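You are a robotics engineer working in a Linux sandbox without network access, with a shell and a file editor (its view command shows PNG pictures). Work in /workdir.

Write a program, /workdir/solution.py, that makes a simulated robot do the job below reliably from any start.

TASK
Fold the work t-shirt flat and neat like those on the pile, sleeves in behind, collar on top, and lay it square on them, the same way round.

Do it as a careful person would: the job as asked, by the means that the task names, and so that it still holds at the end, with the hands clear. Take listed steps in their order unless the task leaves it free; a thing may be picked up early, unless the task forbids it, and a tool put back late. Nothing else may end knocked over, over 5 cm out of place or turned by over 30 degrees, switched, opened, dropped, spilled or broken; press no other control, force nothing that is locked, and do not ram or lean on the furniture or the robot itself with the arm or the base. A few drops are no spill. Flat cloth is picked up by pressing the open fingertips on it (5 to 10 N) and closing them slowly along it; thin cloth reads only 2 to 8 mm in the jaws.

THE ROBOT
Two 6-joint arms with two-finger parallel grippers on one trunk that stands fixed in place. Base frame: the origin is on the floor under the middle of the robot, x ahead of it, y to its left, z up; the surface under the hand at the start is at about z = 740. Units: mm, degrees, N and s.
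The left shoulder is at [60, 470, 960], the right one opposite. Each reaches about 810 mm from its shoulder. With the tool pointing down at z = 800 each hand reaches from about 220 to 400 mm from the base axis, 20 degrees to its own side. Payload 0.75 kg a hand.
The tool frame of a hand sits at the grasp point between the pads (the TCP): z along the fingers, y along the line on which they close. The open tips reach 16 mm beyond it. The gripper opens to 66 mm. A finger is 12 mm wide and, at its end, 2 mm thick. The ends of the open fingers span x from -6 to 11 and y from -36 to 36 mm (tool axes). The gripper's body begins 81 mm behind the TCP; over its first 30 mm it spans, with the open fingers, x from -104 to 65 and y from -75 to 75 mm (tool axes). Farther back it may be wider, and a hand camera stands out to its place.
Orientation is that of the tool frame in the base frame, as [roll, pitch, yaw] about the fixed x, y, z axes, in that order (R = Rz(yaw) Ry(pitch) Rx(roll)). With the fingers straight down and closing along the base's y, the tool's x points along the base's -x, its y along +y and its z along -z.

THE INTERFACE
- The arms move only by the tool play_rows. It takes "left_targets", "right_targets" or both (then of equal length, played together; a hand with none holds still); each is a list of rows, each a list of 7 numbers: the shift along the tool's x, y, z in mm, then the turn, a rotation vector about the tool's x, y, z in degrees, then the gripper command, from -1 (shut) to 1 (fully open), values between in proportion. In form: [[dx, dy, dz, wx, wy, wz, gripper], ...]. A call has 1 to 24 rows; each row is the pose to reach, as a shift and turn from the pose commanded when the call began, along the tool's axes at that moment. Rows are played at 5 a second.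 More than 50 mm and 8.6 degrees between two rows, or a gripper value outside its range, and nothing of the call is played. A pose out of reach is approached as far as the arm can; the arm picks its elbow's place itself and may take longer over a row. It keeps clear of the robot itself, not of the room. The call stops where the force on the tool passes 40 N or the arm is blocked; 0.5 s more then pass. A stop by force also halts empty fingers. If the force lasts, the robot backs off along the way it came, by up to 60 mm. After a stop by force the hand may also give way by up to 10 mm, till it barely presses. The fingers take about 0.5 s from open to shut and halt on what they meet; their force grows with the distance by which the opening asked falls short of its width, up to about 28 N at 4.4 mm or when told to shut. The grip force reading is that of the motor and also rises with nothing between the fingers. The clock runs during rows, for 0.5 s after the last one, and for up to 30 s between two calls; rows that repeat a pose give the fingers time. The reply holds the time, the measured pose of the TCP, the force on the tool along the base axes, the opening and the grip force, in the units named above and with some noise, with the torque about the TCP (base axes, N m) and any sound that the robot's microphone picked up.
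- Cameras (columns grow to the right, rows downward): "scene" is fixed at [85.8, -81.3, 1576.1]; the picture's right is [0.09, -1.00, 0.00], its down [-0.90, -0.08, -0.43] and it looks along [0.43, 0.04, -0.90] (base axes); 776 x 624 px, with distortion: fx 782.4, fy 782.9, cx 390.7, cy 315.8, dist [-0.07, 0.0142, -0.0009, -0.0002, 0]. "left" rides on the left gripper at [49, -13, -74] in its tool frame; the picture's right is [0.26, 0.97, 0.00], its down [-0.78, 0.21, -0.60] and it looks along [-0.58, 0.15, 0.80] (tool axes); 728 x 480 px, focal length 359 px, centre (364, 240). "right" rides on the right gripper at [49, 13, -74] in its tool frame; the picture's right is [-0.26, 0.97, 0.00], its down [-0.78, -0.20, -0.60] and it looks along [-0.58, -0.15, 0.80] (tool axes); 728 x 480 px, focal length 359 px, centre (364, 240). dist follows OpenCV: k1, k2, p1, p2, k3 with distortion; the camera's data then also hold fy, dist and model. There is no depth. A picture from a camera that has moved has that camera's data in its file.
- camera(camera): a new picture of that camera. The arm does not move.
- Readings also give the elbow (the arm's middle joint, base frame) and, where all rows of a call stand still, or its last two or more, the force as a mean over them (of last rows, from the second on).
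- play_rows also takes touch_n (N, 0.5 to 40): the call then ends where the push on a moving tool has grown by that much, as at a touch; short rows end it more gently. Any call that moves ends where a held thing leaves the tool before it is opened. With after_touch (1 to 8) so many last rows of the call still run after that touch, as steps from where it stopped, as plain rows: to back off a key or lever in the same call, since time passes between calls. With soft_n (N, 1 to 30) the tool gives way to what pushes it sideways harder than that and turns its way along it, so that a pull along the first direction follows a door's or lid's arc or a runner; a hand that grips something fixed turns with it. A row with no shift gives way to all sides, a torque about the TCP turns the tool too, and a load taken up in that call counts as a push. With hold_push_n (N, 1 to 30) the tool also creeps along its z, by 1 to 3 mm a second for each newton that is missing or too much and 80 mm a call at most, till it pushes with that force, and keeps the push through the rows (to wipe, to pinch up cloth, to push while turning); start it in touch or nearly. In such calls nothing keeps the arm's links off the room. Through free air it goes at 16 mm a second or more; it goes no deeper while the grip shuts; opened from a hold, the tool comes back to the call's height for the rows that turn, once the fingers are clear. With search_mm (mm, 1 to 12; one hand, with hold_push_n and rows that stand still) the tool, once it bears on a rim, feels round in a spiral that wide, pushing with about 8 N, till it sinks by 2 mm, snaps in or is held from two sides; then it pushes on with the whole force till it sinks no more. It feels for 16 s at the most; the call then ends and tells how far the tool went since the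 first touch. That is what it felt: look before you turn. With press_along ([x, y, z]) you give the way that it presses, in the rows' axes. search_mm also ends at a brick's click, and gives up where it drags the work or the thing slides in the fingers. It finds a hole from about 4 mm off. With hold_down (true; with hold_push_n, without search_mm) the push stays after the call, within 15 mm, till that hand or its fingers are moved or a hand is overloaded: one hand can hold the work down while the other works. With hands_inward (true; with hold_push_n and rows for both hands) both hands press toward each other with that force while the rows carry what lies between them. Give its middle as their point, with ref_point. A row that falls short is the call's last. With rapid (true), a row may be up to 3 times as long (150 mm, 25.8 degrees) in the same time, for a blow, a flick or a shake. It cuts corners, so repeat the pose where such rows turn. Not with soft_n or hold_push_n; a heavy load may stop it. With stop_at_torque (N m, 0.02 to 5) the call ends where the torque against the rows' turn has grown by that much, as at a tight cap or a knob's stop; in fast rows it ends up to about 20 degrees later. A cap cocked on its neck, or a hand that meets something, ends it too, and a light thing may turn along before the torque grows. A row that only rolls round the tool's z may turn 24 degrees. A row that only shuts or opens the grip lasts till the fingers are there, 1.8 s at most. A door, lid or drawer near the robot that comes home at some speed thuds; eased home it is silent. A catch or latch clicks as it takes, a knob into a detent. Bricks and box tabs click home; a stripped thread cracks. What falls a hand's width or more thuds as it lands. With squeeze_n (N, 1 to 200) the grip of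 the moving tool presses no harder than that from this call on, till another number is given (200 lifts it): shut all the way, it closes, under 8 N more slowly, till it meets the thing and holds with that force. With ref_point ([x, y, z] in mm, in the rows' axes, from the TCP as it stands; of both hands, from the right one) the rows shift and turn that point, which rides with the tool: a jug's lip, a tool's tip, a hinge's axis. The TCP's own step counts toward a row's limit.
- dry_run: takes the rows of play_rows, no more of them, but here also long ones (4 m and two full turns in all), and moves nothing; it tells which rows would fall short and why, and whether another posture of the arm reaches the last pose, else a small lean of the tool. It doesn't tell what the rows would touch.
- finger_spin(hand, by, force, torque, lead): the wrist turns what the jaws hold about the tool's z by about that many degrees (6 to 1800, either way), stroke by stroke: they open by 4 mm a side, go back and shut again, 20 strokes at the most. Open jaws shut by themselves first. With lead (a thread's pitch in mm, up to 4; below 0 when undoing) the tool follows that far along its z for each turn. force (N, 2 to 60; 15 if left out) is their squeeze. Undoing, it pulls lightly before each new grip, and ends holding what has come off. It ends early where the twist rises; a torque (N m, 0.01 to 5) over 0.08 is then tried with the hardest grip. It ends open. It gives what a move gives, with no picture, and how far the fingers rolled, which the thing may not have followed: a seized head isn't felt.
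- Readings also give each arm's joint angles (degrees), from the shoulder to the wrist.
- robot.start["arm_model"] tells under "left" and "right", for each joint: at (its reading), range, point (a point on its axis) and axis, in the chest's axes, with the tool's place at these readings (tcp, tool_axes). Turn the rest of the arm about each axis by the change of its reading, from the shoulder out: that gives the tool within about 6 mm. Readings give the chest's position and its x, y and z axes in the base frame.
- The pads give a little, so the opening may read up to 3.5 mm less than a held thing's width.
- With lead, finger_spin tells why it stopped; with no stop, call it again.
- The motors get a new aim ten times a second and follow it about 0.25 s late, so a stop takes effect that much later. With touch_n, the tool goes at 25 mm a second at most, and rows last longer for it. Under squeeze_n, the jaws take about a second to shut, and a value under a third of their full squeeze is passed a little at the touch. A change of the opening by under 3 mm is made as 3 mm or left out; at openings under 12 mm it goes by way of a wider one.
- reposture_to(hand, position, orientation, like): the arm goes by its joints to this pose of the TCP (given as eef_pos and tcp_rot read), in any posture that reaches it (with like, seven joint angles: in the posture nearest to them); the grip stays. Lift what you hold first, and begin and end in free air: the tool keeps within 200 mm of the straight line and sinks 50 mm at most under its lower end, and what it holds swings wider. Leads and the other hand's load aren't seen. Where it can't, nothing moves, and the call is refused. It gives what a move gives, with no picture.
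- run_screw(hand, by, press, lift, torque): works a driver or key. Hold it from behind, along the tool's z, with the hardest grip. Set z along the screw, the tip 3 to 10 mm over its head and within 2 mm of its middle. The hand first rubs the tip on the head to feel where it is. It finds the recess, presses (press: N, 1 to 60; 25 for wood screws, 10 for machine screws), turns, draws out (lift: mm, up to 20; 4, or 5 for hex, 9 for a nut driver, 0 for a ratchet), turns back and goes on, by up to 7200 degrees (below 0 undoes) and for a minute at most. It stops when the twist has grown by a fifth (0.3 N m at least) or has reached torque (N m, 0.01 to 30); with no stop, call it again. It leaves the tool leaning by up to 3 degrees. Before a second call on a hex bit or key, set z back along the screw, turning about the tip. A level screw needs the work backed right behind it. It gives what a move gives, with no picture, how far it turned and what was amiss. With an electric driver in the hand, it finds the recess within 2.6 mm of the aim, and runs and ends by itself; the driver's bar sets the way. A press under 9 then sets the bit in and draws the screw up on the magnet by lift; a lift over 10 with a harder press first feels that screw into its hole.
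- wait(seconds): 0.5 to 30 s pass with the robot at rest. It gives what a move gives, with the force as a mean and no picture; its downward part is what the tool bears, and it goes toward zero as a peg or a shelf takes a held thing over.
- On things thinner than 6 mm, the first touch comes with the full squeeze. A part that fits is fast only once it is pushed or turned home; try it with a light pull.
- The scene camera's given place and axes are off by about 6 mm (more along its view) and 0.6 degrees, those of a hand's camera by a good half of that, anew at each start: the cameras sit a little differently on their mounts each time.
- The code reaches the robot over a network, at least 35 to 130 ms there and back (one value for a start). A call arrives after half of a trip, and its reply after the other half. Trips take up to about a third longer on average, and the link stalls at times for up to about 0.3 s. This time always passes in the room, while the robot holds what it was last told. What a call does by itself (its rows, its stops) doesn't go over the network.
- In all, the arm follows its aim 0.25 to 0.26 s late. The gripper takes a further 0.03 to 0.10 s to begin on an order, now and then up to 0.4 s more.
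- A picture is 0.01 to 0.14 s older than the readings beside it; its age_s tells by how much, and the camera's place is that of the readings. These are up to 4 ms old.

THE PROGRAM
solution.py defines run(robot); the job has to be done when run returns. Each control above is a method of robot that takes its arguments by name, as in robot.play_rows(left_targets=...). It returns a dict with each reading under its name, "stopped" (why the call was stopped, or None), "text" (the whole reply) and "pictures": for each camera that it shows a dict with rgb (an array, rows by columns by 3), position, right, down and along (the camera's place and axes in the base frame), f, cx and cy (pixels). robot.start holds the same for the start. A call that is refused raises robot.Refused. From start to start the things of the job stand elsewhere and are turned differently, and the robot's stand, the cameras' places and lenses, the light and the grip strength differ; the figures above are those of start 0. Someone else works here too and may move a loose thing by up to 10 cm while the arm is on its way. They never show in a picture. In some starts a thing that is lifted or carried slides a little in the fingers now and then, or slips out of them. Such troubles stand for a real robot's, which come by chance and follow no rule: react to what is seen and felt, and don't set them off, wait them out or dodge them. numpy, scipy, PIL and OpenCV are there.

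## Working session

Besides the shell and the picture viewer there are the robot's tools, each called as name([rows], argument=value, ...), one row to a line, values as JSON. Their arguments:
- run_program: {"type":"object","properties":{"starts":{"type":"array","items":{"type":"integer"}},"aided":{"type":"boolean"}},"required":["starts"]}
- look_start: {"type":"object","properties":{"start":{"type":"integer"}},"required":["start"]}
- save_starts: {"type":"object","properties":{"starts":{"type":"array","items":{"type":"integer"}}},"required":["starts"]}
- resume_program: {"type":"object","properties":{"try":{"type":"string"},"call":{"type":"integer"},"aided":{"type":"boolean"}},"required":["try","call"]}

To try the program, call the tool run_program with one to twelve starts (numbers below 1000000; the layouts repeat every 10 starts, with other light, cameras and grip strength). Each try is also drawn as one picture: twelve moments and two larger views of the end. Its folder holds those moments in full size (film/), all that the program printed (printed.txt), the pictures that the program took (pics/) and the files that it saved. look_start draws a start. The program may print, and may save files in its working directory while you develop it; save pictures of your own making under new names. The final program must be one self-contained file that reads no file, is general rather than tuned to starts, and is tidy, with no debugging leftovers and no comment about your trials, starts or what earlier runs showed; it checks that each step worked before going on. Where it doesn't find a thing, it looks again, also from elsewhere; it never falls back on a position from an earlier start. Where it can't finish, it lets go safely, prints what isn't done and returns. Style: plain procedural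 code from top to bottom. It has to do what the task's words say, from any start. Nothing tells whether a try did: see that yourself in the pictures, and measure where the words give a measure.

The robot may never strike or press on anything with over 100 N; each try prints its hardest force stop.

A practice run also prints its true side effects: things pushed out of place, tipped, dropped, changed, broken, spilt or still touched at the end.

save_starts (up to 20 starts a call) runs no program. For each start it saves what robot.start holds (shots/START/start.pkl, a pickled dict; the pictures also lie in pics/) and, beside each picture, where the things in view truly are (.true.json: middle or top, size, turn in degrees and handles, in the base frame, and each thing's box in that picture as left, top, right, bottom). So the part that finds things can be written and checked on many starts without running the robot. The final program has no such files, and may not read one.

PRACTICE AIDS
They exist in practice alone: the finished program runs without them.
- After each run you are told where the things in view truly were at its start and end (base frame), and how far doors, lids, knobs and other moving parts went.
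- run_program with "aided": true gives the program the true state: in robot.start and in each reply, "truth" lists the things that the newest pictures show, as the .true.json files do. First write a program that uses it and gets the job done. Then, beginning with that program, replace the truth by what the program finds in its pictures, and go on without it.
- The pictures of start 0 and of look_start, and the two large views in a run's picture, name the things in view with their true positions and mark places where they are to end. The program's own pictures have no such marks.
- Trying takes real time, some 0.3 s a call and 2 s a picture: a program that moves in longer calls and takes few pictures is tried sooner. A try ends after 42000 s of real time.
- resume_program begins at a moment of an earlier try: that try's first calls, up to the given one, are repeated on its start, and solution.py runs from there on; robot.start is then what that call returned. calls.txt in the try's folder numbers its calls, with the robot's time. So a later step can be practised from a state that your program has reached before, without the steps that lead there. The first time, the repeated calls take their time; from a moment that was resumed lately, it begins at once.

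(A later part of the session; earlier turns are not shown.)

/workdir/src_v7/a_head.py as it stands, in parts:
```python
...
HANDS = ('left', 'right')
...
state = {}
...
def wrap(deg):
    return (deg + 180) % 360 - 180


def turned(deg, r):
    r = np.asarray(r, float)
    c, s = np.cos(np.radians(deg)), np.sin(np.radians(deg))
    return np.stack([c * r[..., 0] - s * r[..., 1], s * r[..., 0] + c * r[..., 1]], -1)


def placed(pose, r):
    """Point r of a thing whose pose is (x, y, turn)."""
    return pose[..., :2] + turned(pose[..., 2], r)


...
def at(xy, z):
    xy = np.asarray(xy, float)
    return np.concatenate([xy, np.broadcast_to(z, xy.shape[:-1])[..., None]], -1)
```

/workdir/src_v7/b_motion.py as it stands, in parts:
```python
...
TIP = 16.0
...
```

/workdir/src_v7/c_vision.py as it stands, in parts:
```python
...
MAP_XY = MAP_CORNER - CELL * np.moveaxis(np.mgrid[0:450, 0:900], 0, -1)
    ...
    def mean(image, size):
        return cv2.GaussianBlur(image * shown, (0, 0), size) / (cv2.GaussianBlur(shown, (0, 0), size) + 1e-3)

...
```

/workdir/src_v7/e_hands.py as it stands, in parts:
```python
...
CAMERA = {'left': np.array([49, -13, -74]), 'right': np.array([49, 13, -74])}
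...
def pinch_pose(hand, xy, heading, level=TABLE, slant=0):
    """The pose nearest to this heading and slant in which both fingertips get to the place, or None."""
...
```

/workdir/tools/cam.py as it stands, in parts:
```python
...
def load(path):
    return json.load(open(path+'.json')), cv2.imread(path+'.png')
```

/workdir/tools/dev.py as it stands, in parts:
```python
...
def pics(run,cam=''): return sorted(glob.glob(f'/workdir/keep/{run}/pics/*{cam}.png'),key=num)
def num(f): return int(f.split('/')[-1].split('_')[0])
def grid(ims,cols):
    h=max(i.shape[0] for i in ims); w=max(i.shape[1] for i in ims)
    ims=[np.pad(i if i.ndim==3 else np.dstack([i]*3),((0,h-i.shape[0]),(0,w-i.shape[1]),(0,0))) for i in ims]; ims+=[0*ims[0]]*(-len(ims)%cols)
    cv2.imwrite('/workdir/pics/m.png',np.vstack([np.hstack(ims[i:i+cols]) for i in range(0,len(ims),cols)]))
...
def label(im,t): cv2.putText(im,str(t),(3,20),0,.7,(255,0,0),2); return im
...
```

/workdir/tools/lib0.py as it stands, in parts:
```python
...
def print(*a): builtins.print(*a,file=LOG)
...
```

View /workdir/pics/m.png

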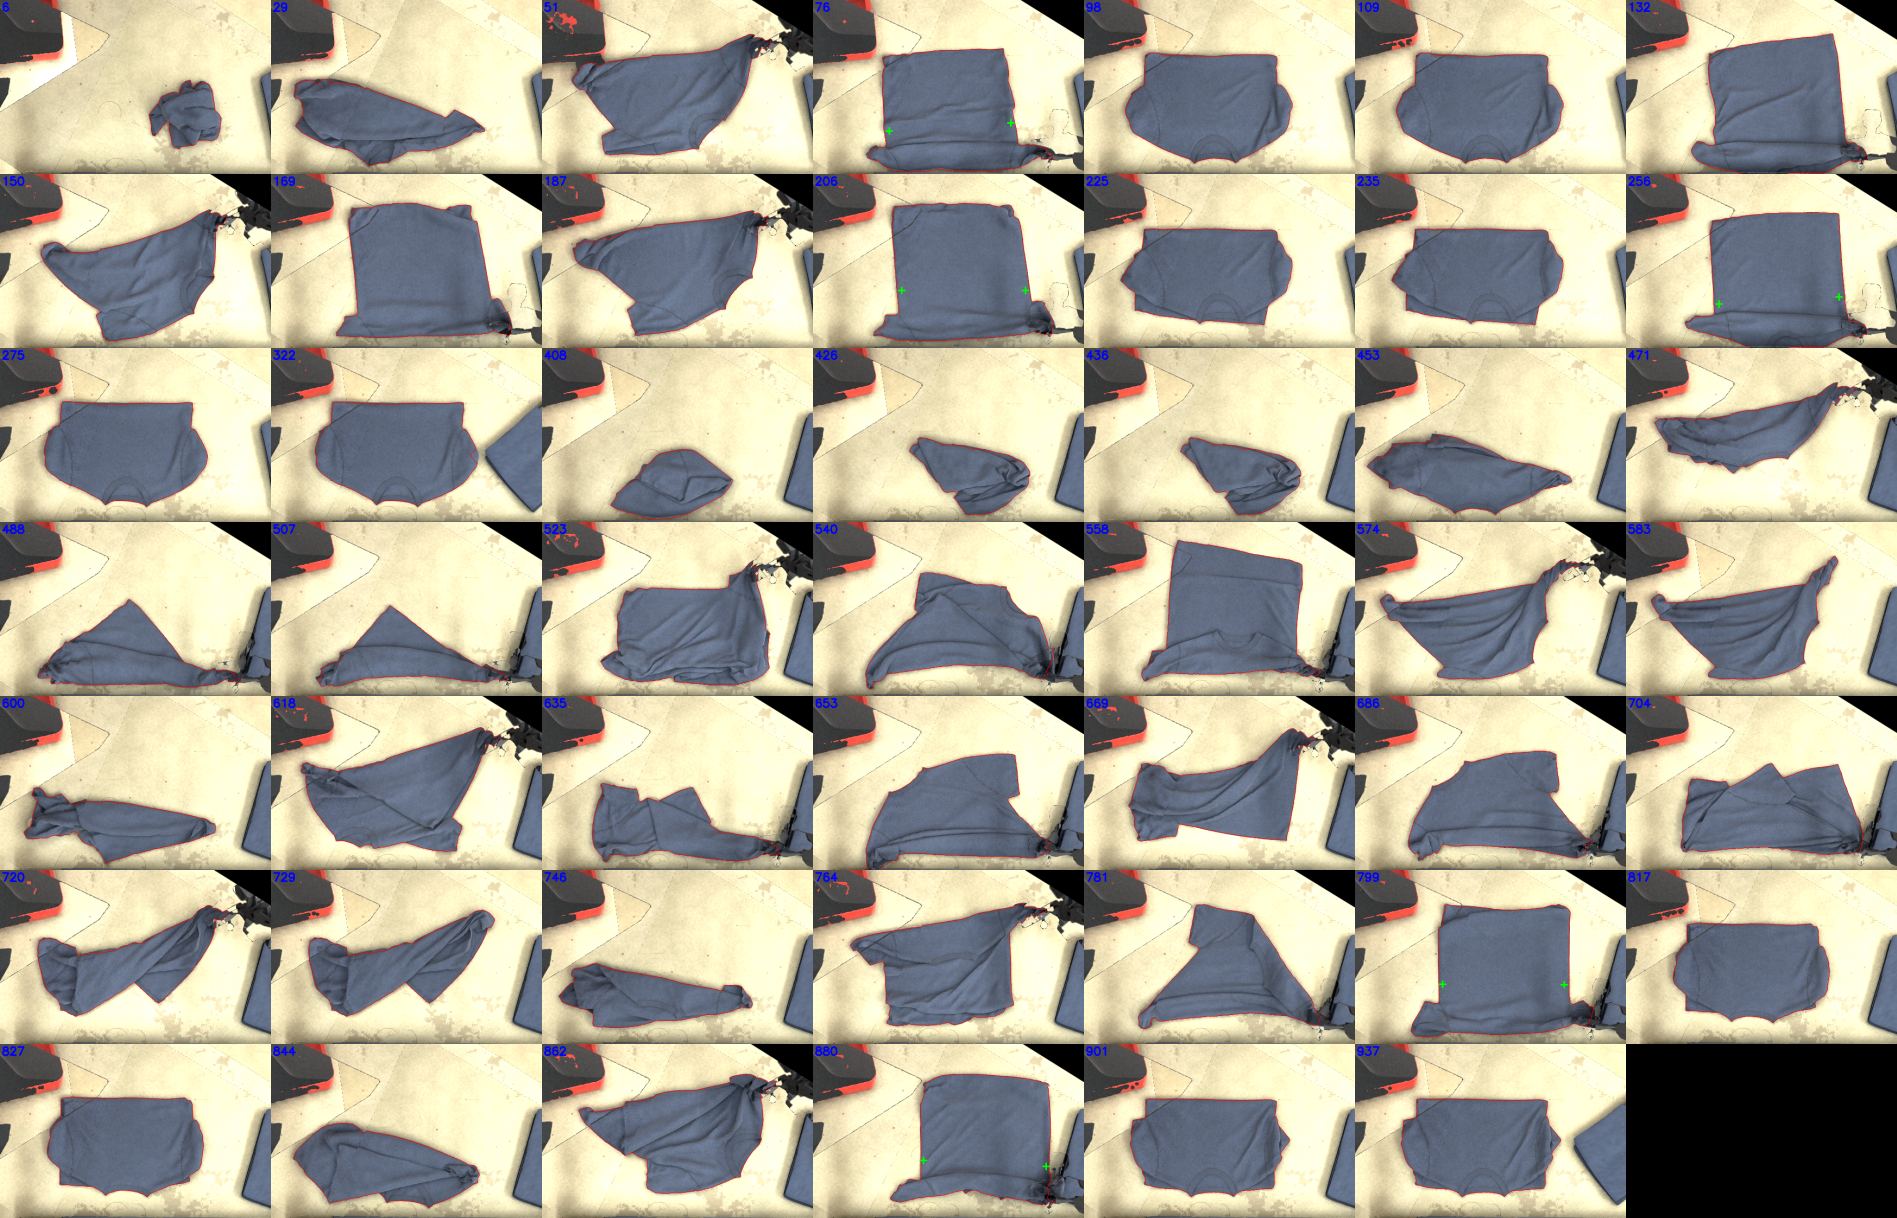

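```bash
cd /workdir; cat > /tmp/s.py <<'E'
exec(open('/workdir/tools/dev.py').read())
D=pickle.load(open('/workdir/keep/skews.pk','rb')); X=[]
for d in D:
    B=d['B']; rear=lambda v:B[(abs(B[:,1]-v)<12)&(B[:,0]<0),0].mean()
    d['shear']=rear(-110)-rear(110); f=dict(shear=d['shear'],ang=d['collar'][2],cu=d['collar'][0],cv=d['collar'][1],skew=d['skew'],length=d['length'],px=d['P'][0],py=d['P'][1],pa=d['P'][2],ha=wrap(d['half'][2]-180))
    hb=d['hb']; s=hb[(hb[:,0]>15)&(hb[:,0]<50),1]; f['foldmid']=(s.max()+s.min())/2; f['vmax']=hb[:,1].max(); f['vmin']=hb[:,1].min()
    e=lambda v:hb[(abs(hb[:,1]-v)<15)&(hb[:,0]<60),0].mean(); f['bow']=e(0)-(e(180)+e(-180))/2; f['e139']=e(139)-e(-139)
    for k,(c,ok,p,A,ch) in enumerate(d['H']):
        t='cp'[k//2]+c[0]
        for i,n in enumerate(('rx','ry','rz','sx','sy','sz')): f[t+n]=ch[i]
        f[t+'z']=p[2]
    X.append(f)
K=list(X[0]); M=np.array([[x.get(k,np.nan) for k in K] for x in X]); o=np.argsort(M[:,1])
print(K[:15])
for i in o: print(D[i]['run'][9:],M[i,:15].round(0).astype(int))
for j,k in enumerate(K):
    g=np.isfinite(M[:,j]); print(k,f'mean {M[g,j].mean():.1f} sd {M[g,j].std():.1f} r_shear {np.corrcoef(M[g,0],M[g,j])[0,1]:.2f} r_ang {np.corrcoef(M[g,1],M[g,j])[0,1]:.2f}')
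pickle.dump((K,M,[d['run'] for d in D]),open('/tmp/M.pk','wb'))
sel=list(o[:9])+list(o[-9:])
grid([label(np.hstack([D[i]['him'],D[i]['im']]),D[i]['run'][9:]) for i in sel],3)
E
python3 /tmp/s.py
```

```text
['shear', 'ang', 'cu', 'cv', 'skew', 'length', 'px', 'py', 'pa', 'ha', 'foldmid', 'vmax', 'vmin', 'bow', 'e139']
117 [  -8  -12  164  -16   -1  372  438 -292  -42   -1    2  287 -294    1    1]
151 [ -35   -9  182  -26   -2  362  434 -336  -54   -1   -5  301 -312    2    0]
149 [  -6   -8  158   10    0  344  462 -312  -60    0   -9  275 -305   -1    0]
127 [   7   -8  164  -16    0  371  458 -298  -43   -1  -10  288 -294    1    0]
126 [  14   -6  176   -8   -1  353  438 -311  -54    1   -3  280 -295   19   -2]
138 [ -13   -4  180   -4    3  365  444 -320  -57    0   -5  276 -306    6   -1]
120 [   6   -4  182    0    1  352  438 -332  -56   -1   -3  292 -301    5    2]
116 [   0   -4  200    0    1  368  432 -314  -55    0  -11  284 -314    3    0]
142 [   0   -4  182  -20    0  365  448 -314  -50    0  -16  285 -319    3   -1]
153 [ -35   -4  164   -6    1  360  452 -334  -56    0   14  312 -292    7    4]
119 [   1   -3  186  -12    0  366  432 -326  -59    0   -9  283 -317   -2    1]
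129 [ -23   -3  160  -10   -3  369  462 -334  -59    0    2  287 -296   17    0]
137 [  -6   -3  186  -16    0  358  450 -310  -48    0   -9  295 -317    3   -1]
146 [  -7   -2  168   -2    1  370  454 -292  -44    0   -3  289 -305    2    0]
132 [  -1   -2  194  -10    0  374  444 -308  -48    0  -12  283 -316   -1    1]
141 [  11   -2  188    6   -1  367  448 -318  -49    1    0  304 -314    4    0]
145 [ -11    0  176  -22   -3  358  437 -310  -56    1   -6  293 -299    2    0]
139 [ -10    0  188   -6   -2  379  452 -306  -56   -1    4  295 -303    2    0]
133 [   3    0  200    0    3  365  434 -320  -62    0  -41  252 -332    1   -1]
122 [   7    0  172   16   -1  356  446 -294  -44   -1  -16  281 -301    6    0]
150 [  -9    0  194   -2    0  372  438 -306  -56    1  -14  284 -313    3   -2]
136 [ -13    0  186  -10    1  370  454 -312  -56    0  -13  286 -304    1    0]
128 [   1    2  184   12    0  356  466 -320  -49    1  -25  249 -313    7   -2]
118 [   2    2  166   10    0  354  468 -302  -48    0  -26  265 -347    5   -1]
131 [   4    3  162  -24   -3  376  432 -326  -49    0   -4  299 -300    4    1]
147 [  -1    3  182  -12   -1  359  462 -294  -43   -2  -15  289 -297    1   -1]
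148 [ -19    3  170   -4    1  356  444 -318  -54   -1  -10  281 -305    1    0]
144 [   8    4  184   -2    5  352  436 -300  -54   -3  -23  271 -317    2   -4]
143 [   5    4  196    4    3  346  456 -326  -58   -2  -30  263 -330   14   -4]
134 [ -13    4  164    8    0  365  446 -310  -46   -1   -5  304 -307    0    1]
124 [   0    6  184    2    4  377  438 -306  -53   -3  -18  275 -319    2    0]
123 [  -1    6  194   -4    2  377  446 -330  -58   -1  -26  265 -332    2    0]
130 [   3    8  178    2    5  359  440 -318  -61   -1   -5  301 -315   -4    1]
114 [   5    8  164   10    2  362  438 -314  -52   -3  -17  277 -304    9   -4]
135 [ -11    8  188   -8    2  357  432 -310  -47    1  -13  284 -324    3   -1]
115 [   9    9  178    4    1  364  450 -306  -44    2   -3  286 -294    4    1]
140 [   3    9  194   -2    1  351  448 -330  -55    1  -21  276 -321    0    0]
125 [  -3   10  170    2   -1  359  468 -328  -53    1    0  280 -300   -2   -1]
152 [   8   10  182   -4    4  365  450 -310  -48   -1  -20  279 -311    2   -1]
shear mean -3.2 sd 11.1 r_shear 1.00 r_ang 0.30
ang mean 0.5 sd 5.6 r_shear 0.30 r_ang 1.00
cu mean 179.2 sd 11.7 r_shear 0.22 r_ang 0.18
cv mean -4.1 sd 10.1 r_shear 0.35 r_ang 0.38
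skew mean 0.6 sd 1.9 r_shear 0.29 r_ang 0.44
length mean 362.8 sd 8.6 r_shear -0.12 r_ang -0.08
px mean 446.5 sd 10.4 r_shear -0.05 r_ang 0.09
py mean -314.1 sd 12.0 r_shear 0.31 r_ang -0.06
pa mean -52.2 sd 5.4 r_shear 0.22 r_ang 0.01
ha mean -0.3 sd 1.2 r_shear -0.10 r_ang -0.10
foldmid mean -10.9 sd 10.5 r_shear -0.43 r_ang -0.35
vmax mean 283.4 sd 13.3 r_shear -0.38 r_ang -0.23
vmin mean -309.9 sd 12.2 r_shear -0.19 r_ang -0.27
bow mean 3.5 sd 4.7 r_shear 0.04 r_ang -0.17
e139 mean -0.3 sd 1.5 r_shear -0.37 r_ang -0.30
clrx mean -0.0 sd 2.1 r_shear 0.07 r_ang -0.27
clry mean -0.9 sd 2.2 r_shear 0.09 r_ang 0.18
clrz mean -0.3 sd 1.6 r_shear 0.06 r_ang 0.04
clsx mean -3.9 sd 8.5 r_shear -0.08 r_ang 0.18
clsy mean -0.5 sd 8.1 r_shear -0.06 r_ang 0.16
clsz mean 1.1 sd 6.2 r_shear -0.38 r_ang 0.24
clz mean 1049.2 sd 3.9 r_shear -0.23 r_ang 0.06
crrx mean 0.4 sd 3.1 r_shear -0.16 r_ang -0.21
crry mean 0.3 sd 1.9 r_shear -0.14 r_ang -0.36
crrz mean 0.0 sd 1.9 r_shear 0.19 r_ang 0.35
crsx mean 1.0 sd 9.6 r_shear -0.08 r_ang 0.12
crsy mean 1.9 sd 9.0 r_shear 0.08 r_ang 0.23
crsz mean 0.2 sd 4.7 r_shear 0.15 r_ang 0.23
crz mean 1031.2 sd 2.4 r_shear -0.34 r_ang 0.16
plrx mean 0.4 sd 2.5 r_shear 0.01 r_ang -0.26
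plry mean -0.9 sd 1.5 r_shear 0.21 r_ang 0.28
plrz mean -0.5 sd 1.9 r_shear 0.05 r_ang 0.01
plsx mean -1.5 sd 9.1 r_shear -0.04 r_ang 0.08
plsy mean 0.6 sd 7.1 r_shear -0.07 r_ang 0.08
plsz mean 0.1 sd 3.8 r_shear -0.27 r_ang 0.35
plz mean 952.2 sd 5.5 r_shear -0.16 r_ang 0.04
prrx mean -0.1 sd 1.9 r_shear -0.10 r_ang -0.09
prry mean 0.4 sd 3.1 r_shear -0.18 r_ang -0.28
prrz mean -0.2 sd 2.1 r_shear 0.20 r_ang 0.45
prsx mean 1.4 sd 10.3 r_shear -0.33 r_ang -0.13
prsy mean -1.5 sd 8.8 r_shear -0.12 r_ang 0.08
prsz mean 0.8 sd 3.9 r_shear -0.03 r_ang 0.04
prz mean 953.8 sd 6.4 r_shear 0.57 r_ang 0.25
```

View /workdir/pics/m.png

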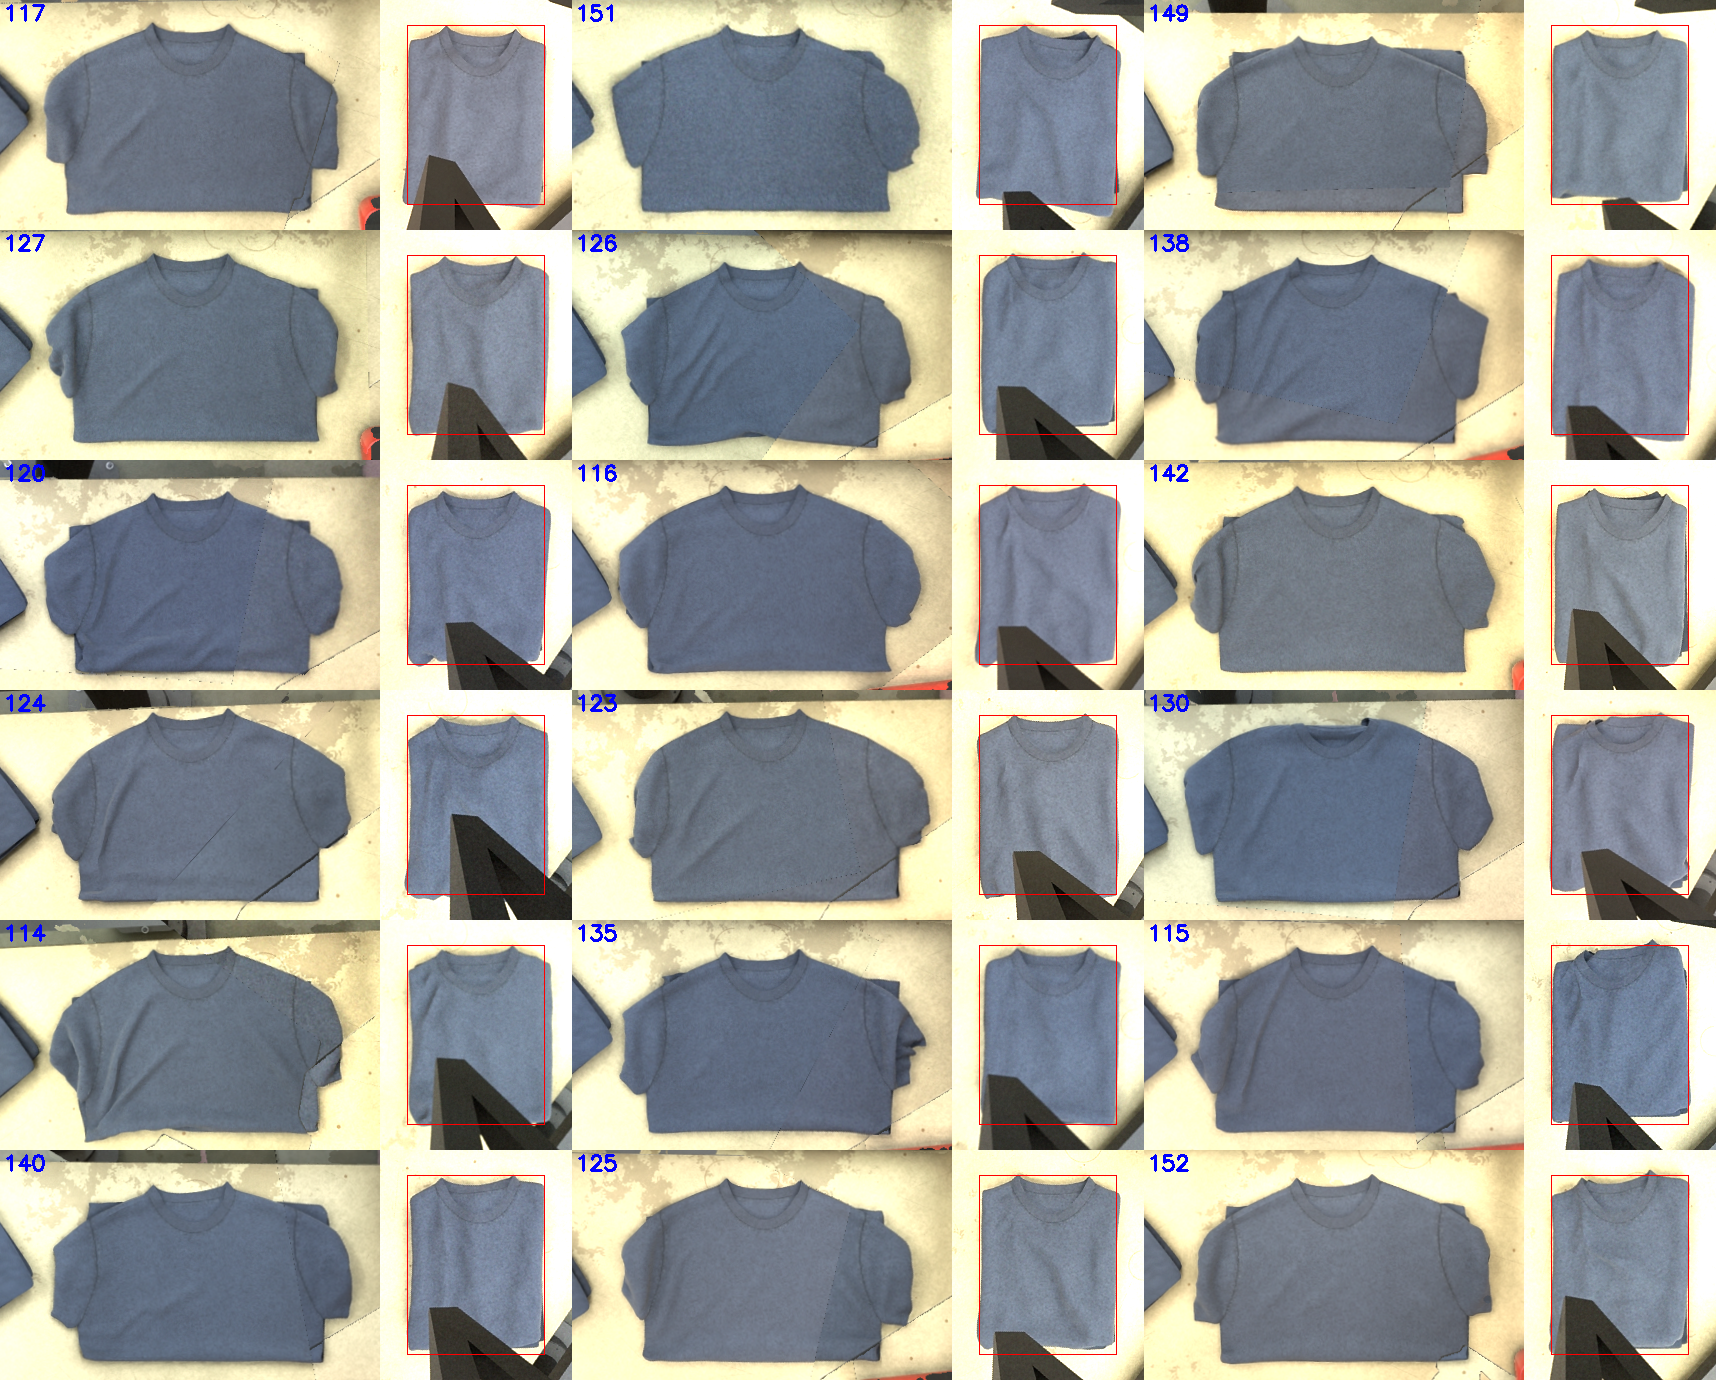

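```bash
cd /workdir; cat > /tmp/s2.py <<'E'
exec(open('/workdir/tools/dev.py').read())
import itertools
D=pickle.load(open('/workdir/keep/skews.pk','rb')); K,M,runs=pickle.load(open('/tmp/M.pk','rb'))
state['room']=np.full(MAP_XY.shape[:2],999.); E=[]
CA={'left':np.array([[.26,.97,0],[-.78,.21,-.6],[-.58,.15,.8]]),'right':np.array([[-.26,.97,0],[-.78,-.2,-.6],[-.58,-.15,.8]])}
for i in range(len(D)):
    d=D[i]; half=d['half']; state['pile']=P=d['P']; g={'left':18,'right':max(262,d['length']-104)}; v=143 if d['run']<'061' else 139
    poses={h:pinch_pose(h,placed(half,[g[h],v]),half[2]-190,slant=21) for h in HANDS}; f={}
    for k,(c,ok,p,A,ch) in enumerate(d['H']):
        U,_,Vt=np.linalg.svd(A.T@CA[c]); T=U@Vt; tcp=p-T@CAMERA[c]; tt=T@([0,0,TIP]-CAMERA[c]); err=ch[3:]+Rotation.from_rotvec(ch[:3],degrees=True).apply(tt)-tt
        aimp=poses[c][0]+[0,0,150] if k>1 else at(placed(P,[-170 if c=='left' else 110,125]),960); t='cp'[k//2]+c[0]; a=half[2] if k>1 else P[2]
        for n,x in (('lag',tcp-aimp),('err',err)):
            u=turned(-a,x[:2]); f[t+n+'u'],f[t+n+'v'],f[t+n+'z']=u[0],u[1],x[2]
    f['rx']=poses['right'][0][0]; f['ry']=poses['right'][0][1]; f['rhead']=poses['right'][1]; f['rlean']=np.hypot(*poses['right'][2]); f['lhead']=poses['left'][1]; f['llean']=np.hypot(*poses['left'][2]); f['new']=d['run']>'061'
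    E.append(f)
K2=list(E[0]); M2=np.array([[e[k] for k in K2] for e in E],float)
for i in np.argsort(M[:,0]): print(runs[i][9:],int(M[i,0]),M2[i,-7:-1].round().astype(int),'foldmid',int(M[i,10]),M2[i,:24].round().astype(int))
print(K2)
K=K+K2; M=np.c_[M,M2]; y=M[:,0]
for n in (1,2,3):
    R=[]
    for c in itertools.combinations(range(4,len(K)),n):
        A=np.c_[M[:,c],np.ones(len(y))]; w=np.linalg.lstsq(A,y,rcond=None)[0]; R.append(((y-A@w).std(),[K[j] for j in c],w.round(2).tolist()))
    for r in sorted(R)[:6]: print(r)
E
python3 /tmp/s2.py; cat > /tmp/v2.py <<'E'
exec(open('/workdir/tools/dev.py').read())
F=[f for f in pics(sys.argv[1]) if int(sys.argv[2])<=num(f)<=int(sys.argv[3])]
grid([label(cv2.resize(cv2.imread(f),(620,440)),f.split('/')[-1]) for f in F],3)
E
python3 /tmp/v2.py 062_start148 345 372
```

```text
153 -34 [337 116  17  36 -10  21] foldmid 14 [  3   5   6  -7   8   8   8  -1   1 -14   9  -5  -2  -1   4   3  -7   3  -4   0 -11  -8 -13   2]
151 -34 [349  81   4  27 -11  27] foldmid -4 [ 0  4 -2  2 -6 10  2 -2 -1 10 -3  8 -4 -3  0  0  5  7 -3  0 -5 -9 11 -2]
129 -23 [340  77   2  21 -13  24] foldmid 1 [  1   4   3  -2   2  -8   1  -3   0  -1   4   0  -5  -3   1 -11  -1   1  -4   1   7 -12  12  -6]
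148 -18 [344  87   7  27 -11  24] foldmid -10 [  0   3  -1   4   0   9  -3   1   1  -6   2  -3  -7  -1   5  -3   3   3   0  -3   3  -2 -12   3]
138 -13 [324  74  -4  21 -10  21] foldmid -5 [  3   3   4   2 -20   5   3  -4   0   0 -15   0   1   1   0   9  13   5   2  -2  -1  19   2   0]
136 -12 [342  79   2  24 -10  27] foldmid -12 [-2  6  8  4  3  6  1 -5 -4  1  5 -1 -1  0  5  1 -5  1 -7 -5  4 -2 -4  1]
134 -12 [333  91   7  27 -11  21] foldmid -4 [  2   5  -4 -10  -3  10   1  -4  -3  -6   5   3  -1   1  -1   8  -7   4   5  -4   2   4  -7  11]
135 -11 [348  64  -6  21  -9  30] foldmid -13 [ 5  6  3  8 -8  7  3 -2 -1  2  9 -2 -1  2  6  1  7  6  0 -2 -1 -7 12 -6]
145 -10 [360  73   3  24 -12  30] foldmid -6 [  0   3   6  11   1   3  -1   2  -2  10  11   3  -4   2   6 -10   5   4   3  -4   0  -9   3  -5]
139 -10 [335  92   7  27 -11  24] foldmid 4 [-2  3 -4  2 -6  1 -1 -3 -3  3 -8  4 -3 -2 -1  4  5  0  1 -4  7 -3 17 -6]
150 -9 [347  79   3  27 -12  27] foldmid -13 [ -1   3   1   2  15  -4   1  -2   1   4  17  -4  -2  -1   2 -19  -7  -1  -2  -1   4 -20  -1  -5]
117 -8 [334  94   7  30 -11  21] foldmid 1 [ 0  3 -5 -5  0 -3  0 -1 -2 -4 -1 -2 -1 -1 -2 -2 -4  4  0 -3  4 -5  1  1]
146 -6 [334  94  11  24 -10  21] foldmid -2 [ -2   1   6  -9   4   0   0   1  -3  -7   8   5  -1   0   3  -2 -10   3   5  -1  -4   2  -7   6]
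137 -5 [351  76   2  24 -10  30] foldmid -8 [  2   2  -7  14  -4   4   0  -3  -1   8   4   0  -4  -2  -2  -2   9   4  -2  -1   2 -16  16   2]
149 -5 [331  79  -1  24 -10  21] foldmid -9 [ 3  2  5 -8 -7  4  0 -1 -1 -7 -3 -2 -4  0 -3 16 -9  1 -6 -4  2  7  7 -9]
125 -3 [334  77   0  21 -12  21] foldmid 0 [  5   4   2  -2 -10   5   0  -4  -1 -11   2  -3  -4   3   9  12   9   6   1  -3   1   0   9  -3]
132 -1 [337  69  -4  21 -10  30] foldmid -11 [ 2  2  1  2  4  3  1 -4 -1  8  4  5 -4 -2 -5 -8  4  2  0 -3  1 -4  2  1]
147 -1 [338  86   6  24 -12  24] foldmid -14 [-4  1 -6 -2 -5 -2 -4  1 -5 -6 -2 -1 -3 -1  1  2 -4 -1  4  0  3 -4  1  1]
123 0 [321  68 -11  24 -11  27] foldmid -25 [-2  1  7 -7  1  3  0  2  0 -2  3  2 -5 -1  5  3 -6  3  0 -2  0  6 -8  2]
116 0 [333  63 -10  21 -10  27] foldmid -10 [ -1   0  -2   1 -12   1   1  -3  -2  -1 -14   0  -1   1   2   8   8   1   2  -3  -1   6   6  -1]
124 0 [322  75  -4  21 -13  27] foldmid -18 [ -1   5  -2  -3   3   4  -2   1  -2   9   9   2  -4   0   5 -12  -2   3   2  -3   2  -8  -2   5]
142 0 [340  73  -1  24 -10  27] foldmid -15 [  1   5  -6  -2   2   5  -3  -6 -12   4   1  12  -1  -1   1  -2  -3   3   6   1  -3   9  -6   9]
119 0 [339  73  -1  21 -13  24] foldmid -9 [  0   3   1  -2   3 -10   0  -3  -3  -8   6  -2  -3  -1  -2  -2  -2  -5  -3  -1   6  -4  11  -7]
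128 1 [329  62  -9  21 -12  24] foldmid -25 [ -1   4  -4 -10  -9  10   1  -2  -3 -15   4  -2  -1   3  -2  19  -7   4  -1  -4   4  18 -10  -1]
118 1 [335  61 -10  21 -10  27] foldmid -25 [ 6  5  5  4 -4  4  0  0 -4 -8  0  2 -3  0  6  6  4 -2  0  1 -1  8 -9  2]
140 2 [348  61  -6  21 -12  30] foldmid -21 [  1   1   5   9   8  -4  -1   1  -1   8  10   0  -2  -2   5 -12  -2  -3   0  -4  -1 -12   5   1]
133 2 [342  53 -10  21 -10  33] foldmid -40 [ -3  -1   2 -13   2   6   2   0   1  -6   9   6  -2   0   4   1 -17   5  -1  -2  -1   3 -14   6]
130 2 [337  86   4  27 -11  24] foldmid -5 [  2   5  -2  -7   8  -5   4  -1  -1  -3   2   5  -2   0   6  -8 -13  -1  -1  -3   3   2 -14   5]
131 4 [331  73  -4  24 -10  27] foldmid -4 [  0   2  -6   1 -20  -1  -3  -3  -5   6  -8   4  -4  -2   0   5  12   3  -1  -5   3   4  26   0]
143 5 [321  66 -12  21 -12  24] foldmid -29 [ 0  0  0 -5 -4  5  1 -3 -1 -2  5 -3 -2 -2  4  4 -2  5  3 -5  3 -2  3 -2]
114 5 [320  65 -13  21 -13  24] foldmid -17 [  1   2  -4   2   0   3   1  -1  -3   2   1  -5  -1   1  -3  -3   8   1   2  -3   4 -10   3   4]
120 5 [314  69 -11  21 -11  21] foldmid -3 [ -2  -1   0  -4 -19 -17  -1   0  -3  -9 -20  -6  -3  -2  -2   8   5 -10   1  -1   0  12  10  -6]
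122 7 [328  84   4  21 -11  21] foldmid -15 [  1   1  -3 -17  -3   1   2  -1  -2 -24   0  -1  -5  -2  -1  13 -11   0   2  -2   3   8 -10   3]
127 7 [336  87   4  27 -11  24] foldmid -9 [ 3  6 -3  5  1 -4  1  0 -5  3  9 -3 -2  0 -1 -3 -4 -2  2 -5  5 -8  6 -5]
152 7 [355  70   1  21 -11  33] foldmid -20 [  2   7  -5   9   4   2   1  -5  -1  11   3   7  -4  -2   0 -13   2   1   1  -1   3  -5  -2   7]
144 8 [317  74  -7  24 -16  21] foldmid -23 [ 3  4  2 -2 -3  5  1  0  0 -1  2  2 -2 -1 -2  8  4  0  1 -3  1  5  0  9]
115 9 [330  73  -5  24  -8  21] foldmid -2 [  1   0  -1 -14  -7   3   0  -1  -2 -15   4   3  -4   3   4  18  -4   7   1  -4  -3  20  -2   1]
141 10 [355  77   3  27  -9  30] foldmid 0 [ -2  -3  -2  13  -1   2  -4  -3  -3  15   4   5  -3  -2   1  -9  16   4   0  -3   7 -17  25  -1]
126 14 [323  65  -9  21 -12  21] foldmid -3 [  1   1   0  -1  -5 -18   0  -3  -4  -6   0  -2  -3  -2   3  -4   4 -12   3  -3   4   5   7  -2]
['cllagu', 'cllagv', 'cllagz', 'clerru', 'clerrv', 'clerrz', 'crlagu', 'crlagv', 'crlagz', 'crerru', 'crerrv', 'crerrz', 'pllagu', 'pllagv', 'pllagz', 'plerru', 'plerrv', 'plerrz', 'prlagu', 'prlagv', 'prlagz', 'prerru', 'prerrv', 'prerrz', 'rx', 'ry', 'rhead', 'rlean', 'lhead', 'llean', 'new']
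(np.float64(9.110859761868412), ['prz'], [0.99, -948.62])
(np.float64(9.155642717644183), ['rhead'], [-0.89, -4.14])
(np.float64(9.42082689221832), ['ry'], [-0.5, 34.85])
(np.float64(9.579583393375882), ['rlean'], [-1.73, 37.7])
(np.float64(10.003368730515168), ['foldmid'], [-0.46, -8.21])
(np.float64(10.134138904781771), ['new'], [-9.05, 1.42])
(np.float64(7.703684224250524), ['py', 'rhead'], [0.42, -1.04, 128.13])
(np.float64(8.174005407397225), ['py', 'ry'], [0.4, -0.58, 165.56])
(np.float64(8.228489357235288), ['pa', 'rhead'], [0.76, -1.02, 35.43])
(np.float64(8.361853965896909), ['foldmid', 'clsz'], [-0.58, -0.9, -8.54])
(np.float64(8.361991790192743), ['foldmid', 'clerrz'], [-0.58, -0.87, -8.41])
(np.float64(8.375714573316658), ['prz', 'prlagu'], [0.91, 1.32, -874.85])
(np.float64(6.912633473609824), ['py', 'clerrz', 'rhead'], [0.42, -0.53, -0.98, 126.92])
(np.float64(6.939850157975094), ['py', 'clsz', 'rhead'], [0.41, -0.54, -0.98, 126.69])
(np.float64(7.166068705743945), ['py', 'plerrz', 'rhead'], [0.4, -0.72, -0.97, 123.36])
(np.float64(7.2371023489783), ['py', 'plsz', 'rhead'], [0.41, -0.69, -1.03, 124.74])
(np.float64(7.258696722401679), ['pa', 'clerrz', 'rhead'], [0.83, -0.61, -0.97, 39.68])
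(np.float64(7.277874792261039), ['pa', 'clsz', 'rhead'], [0.83, -0.62, -0.96, 39.65])
```

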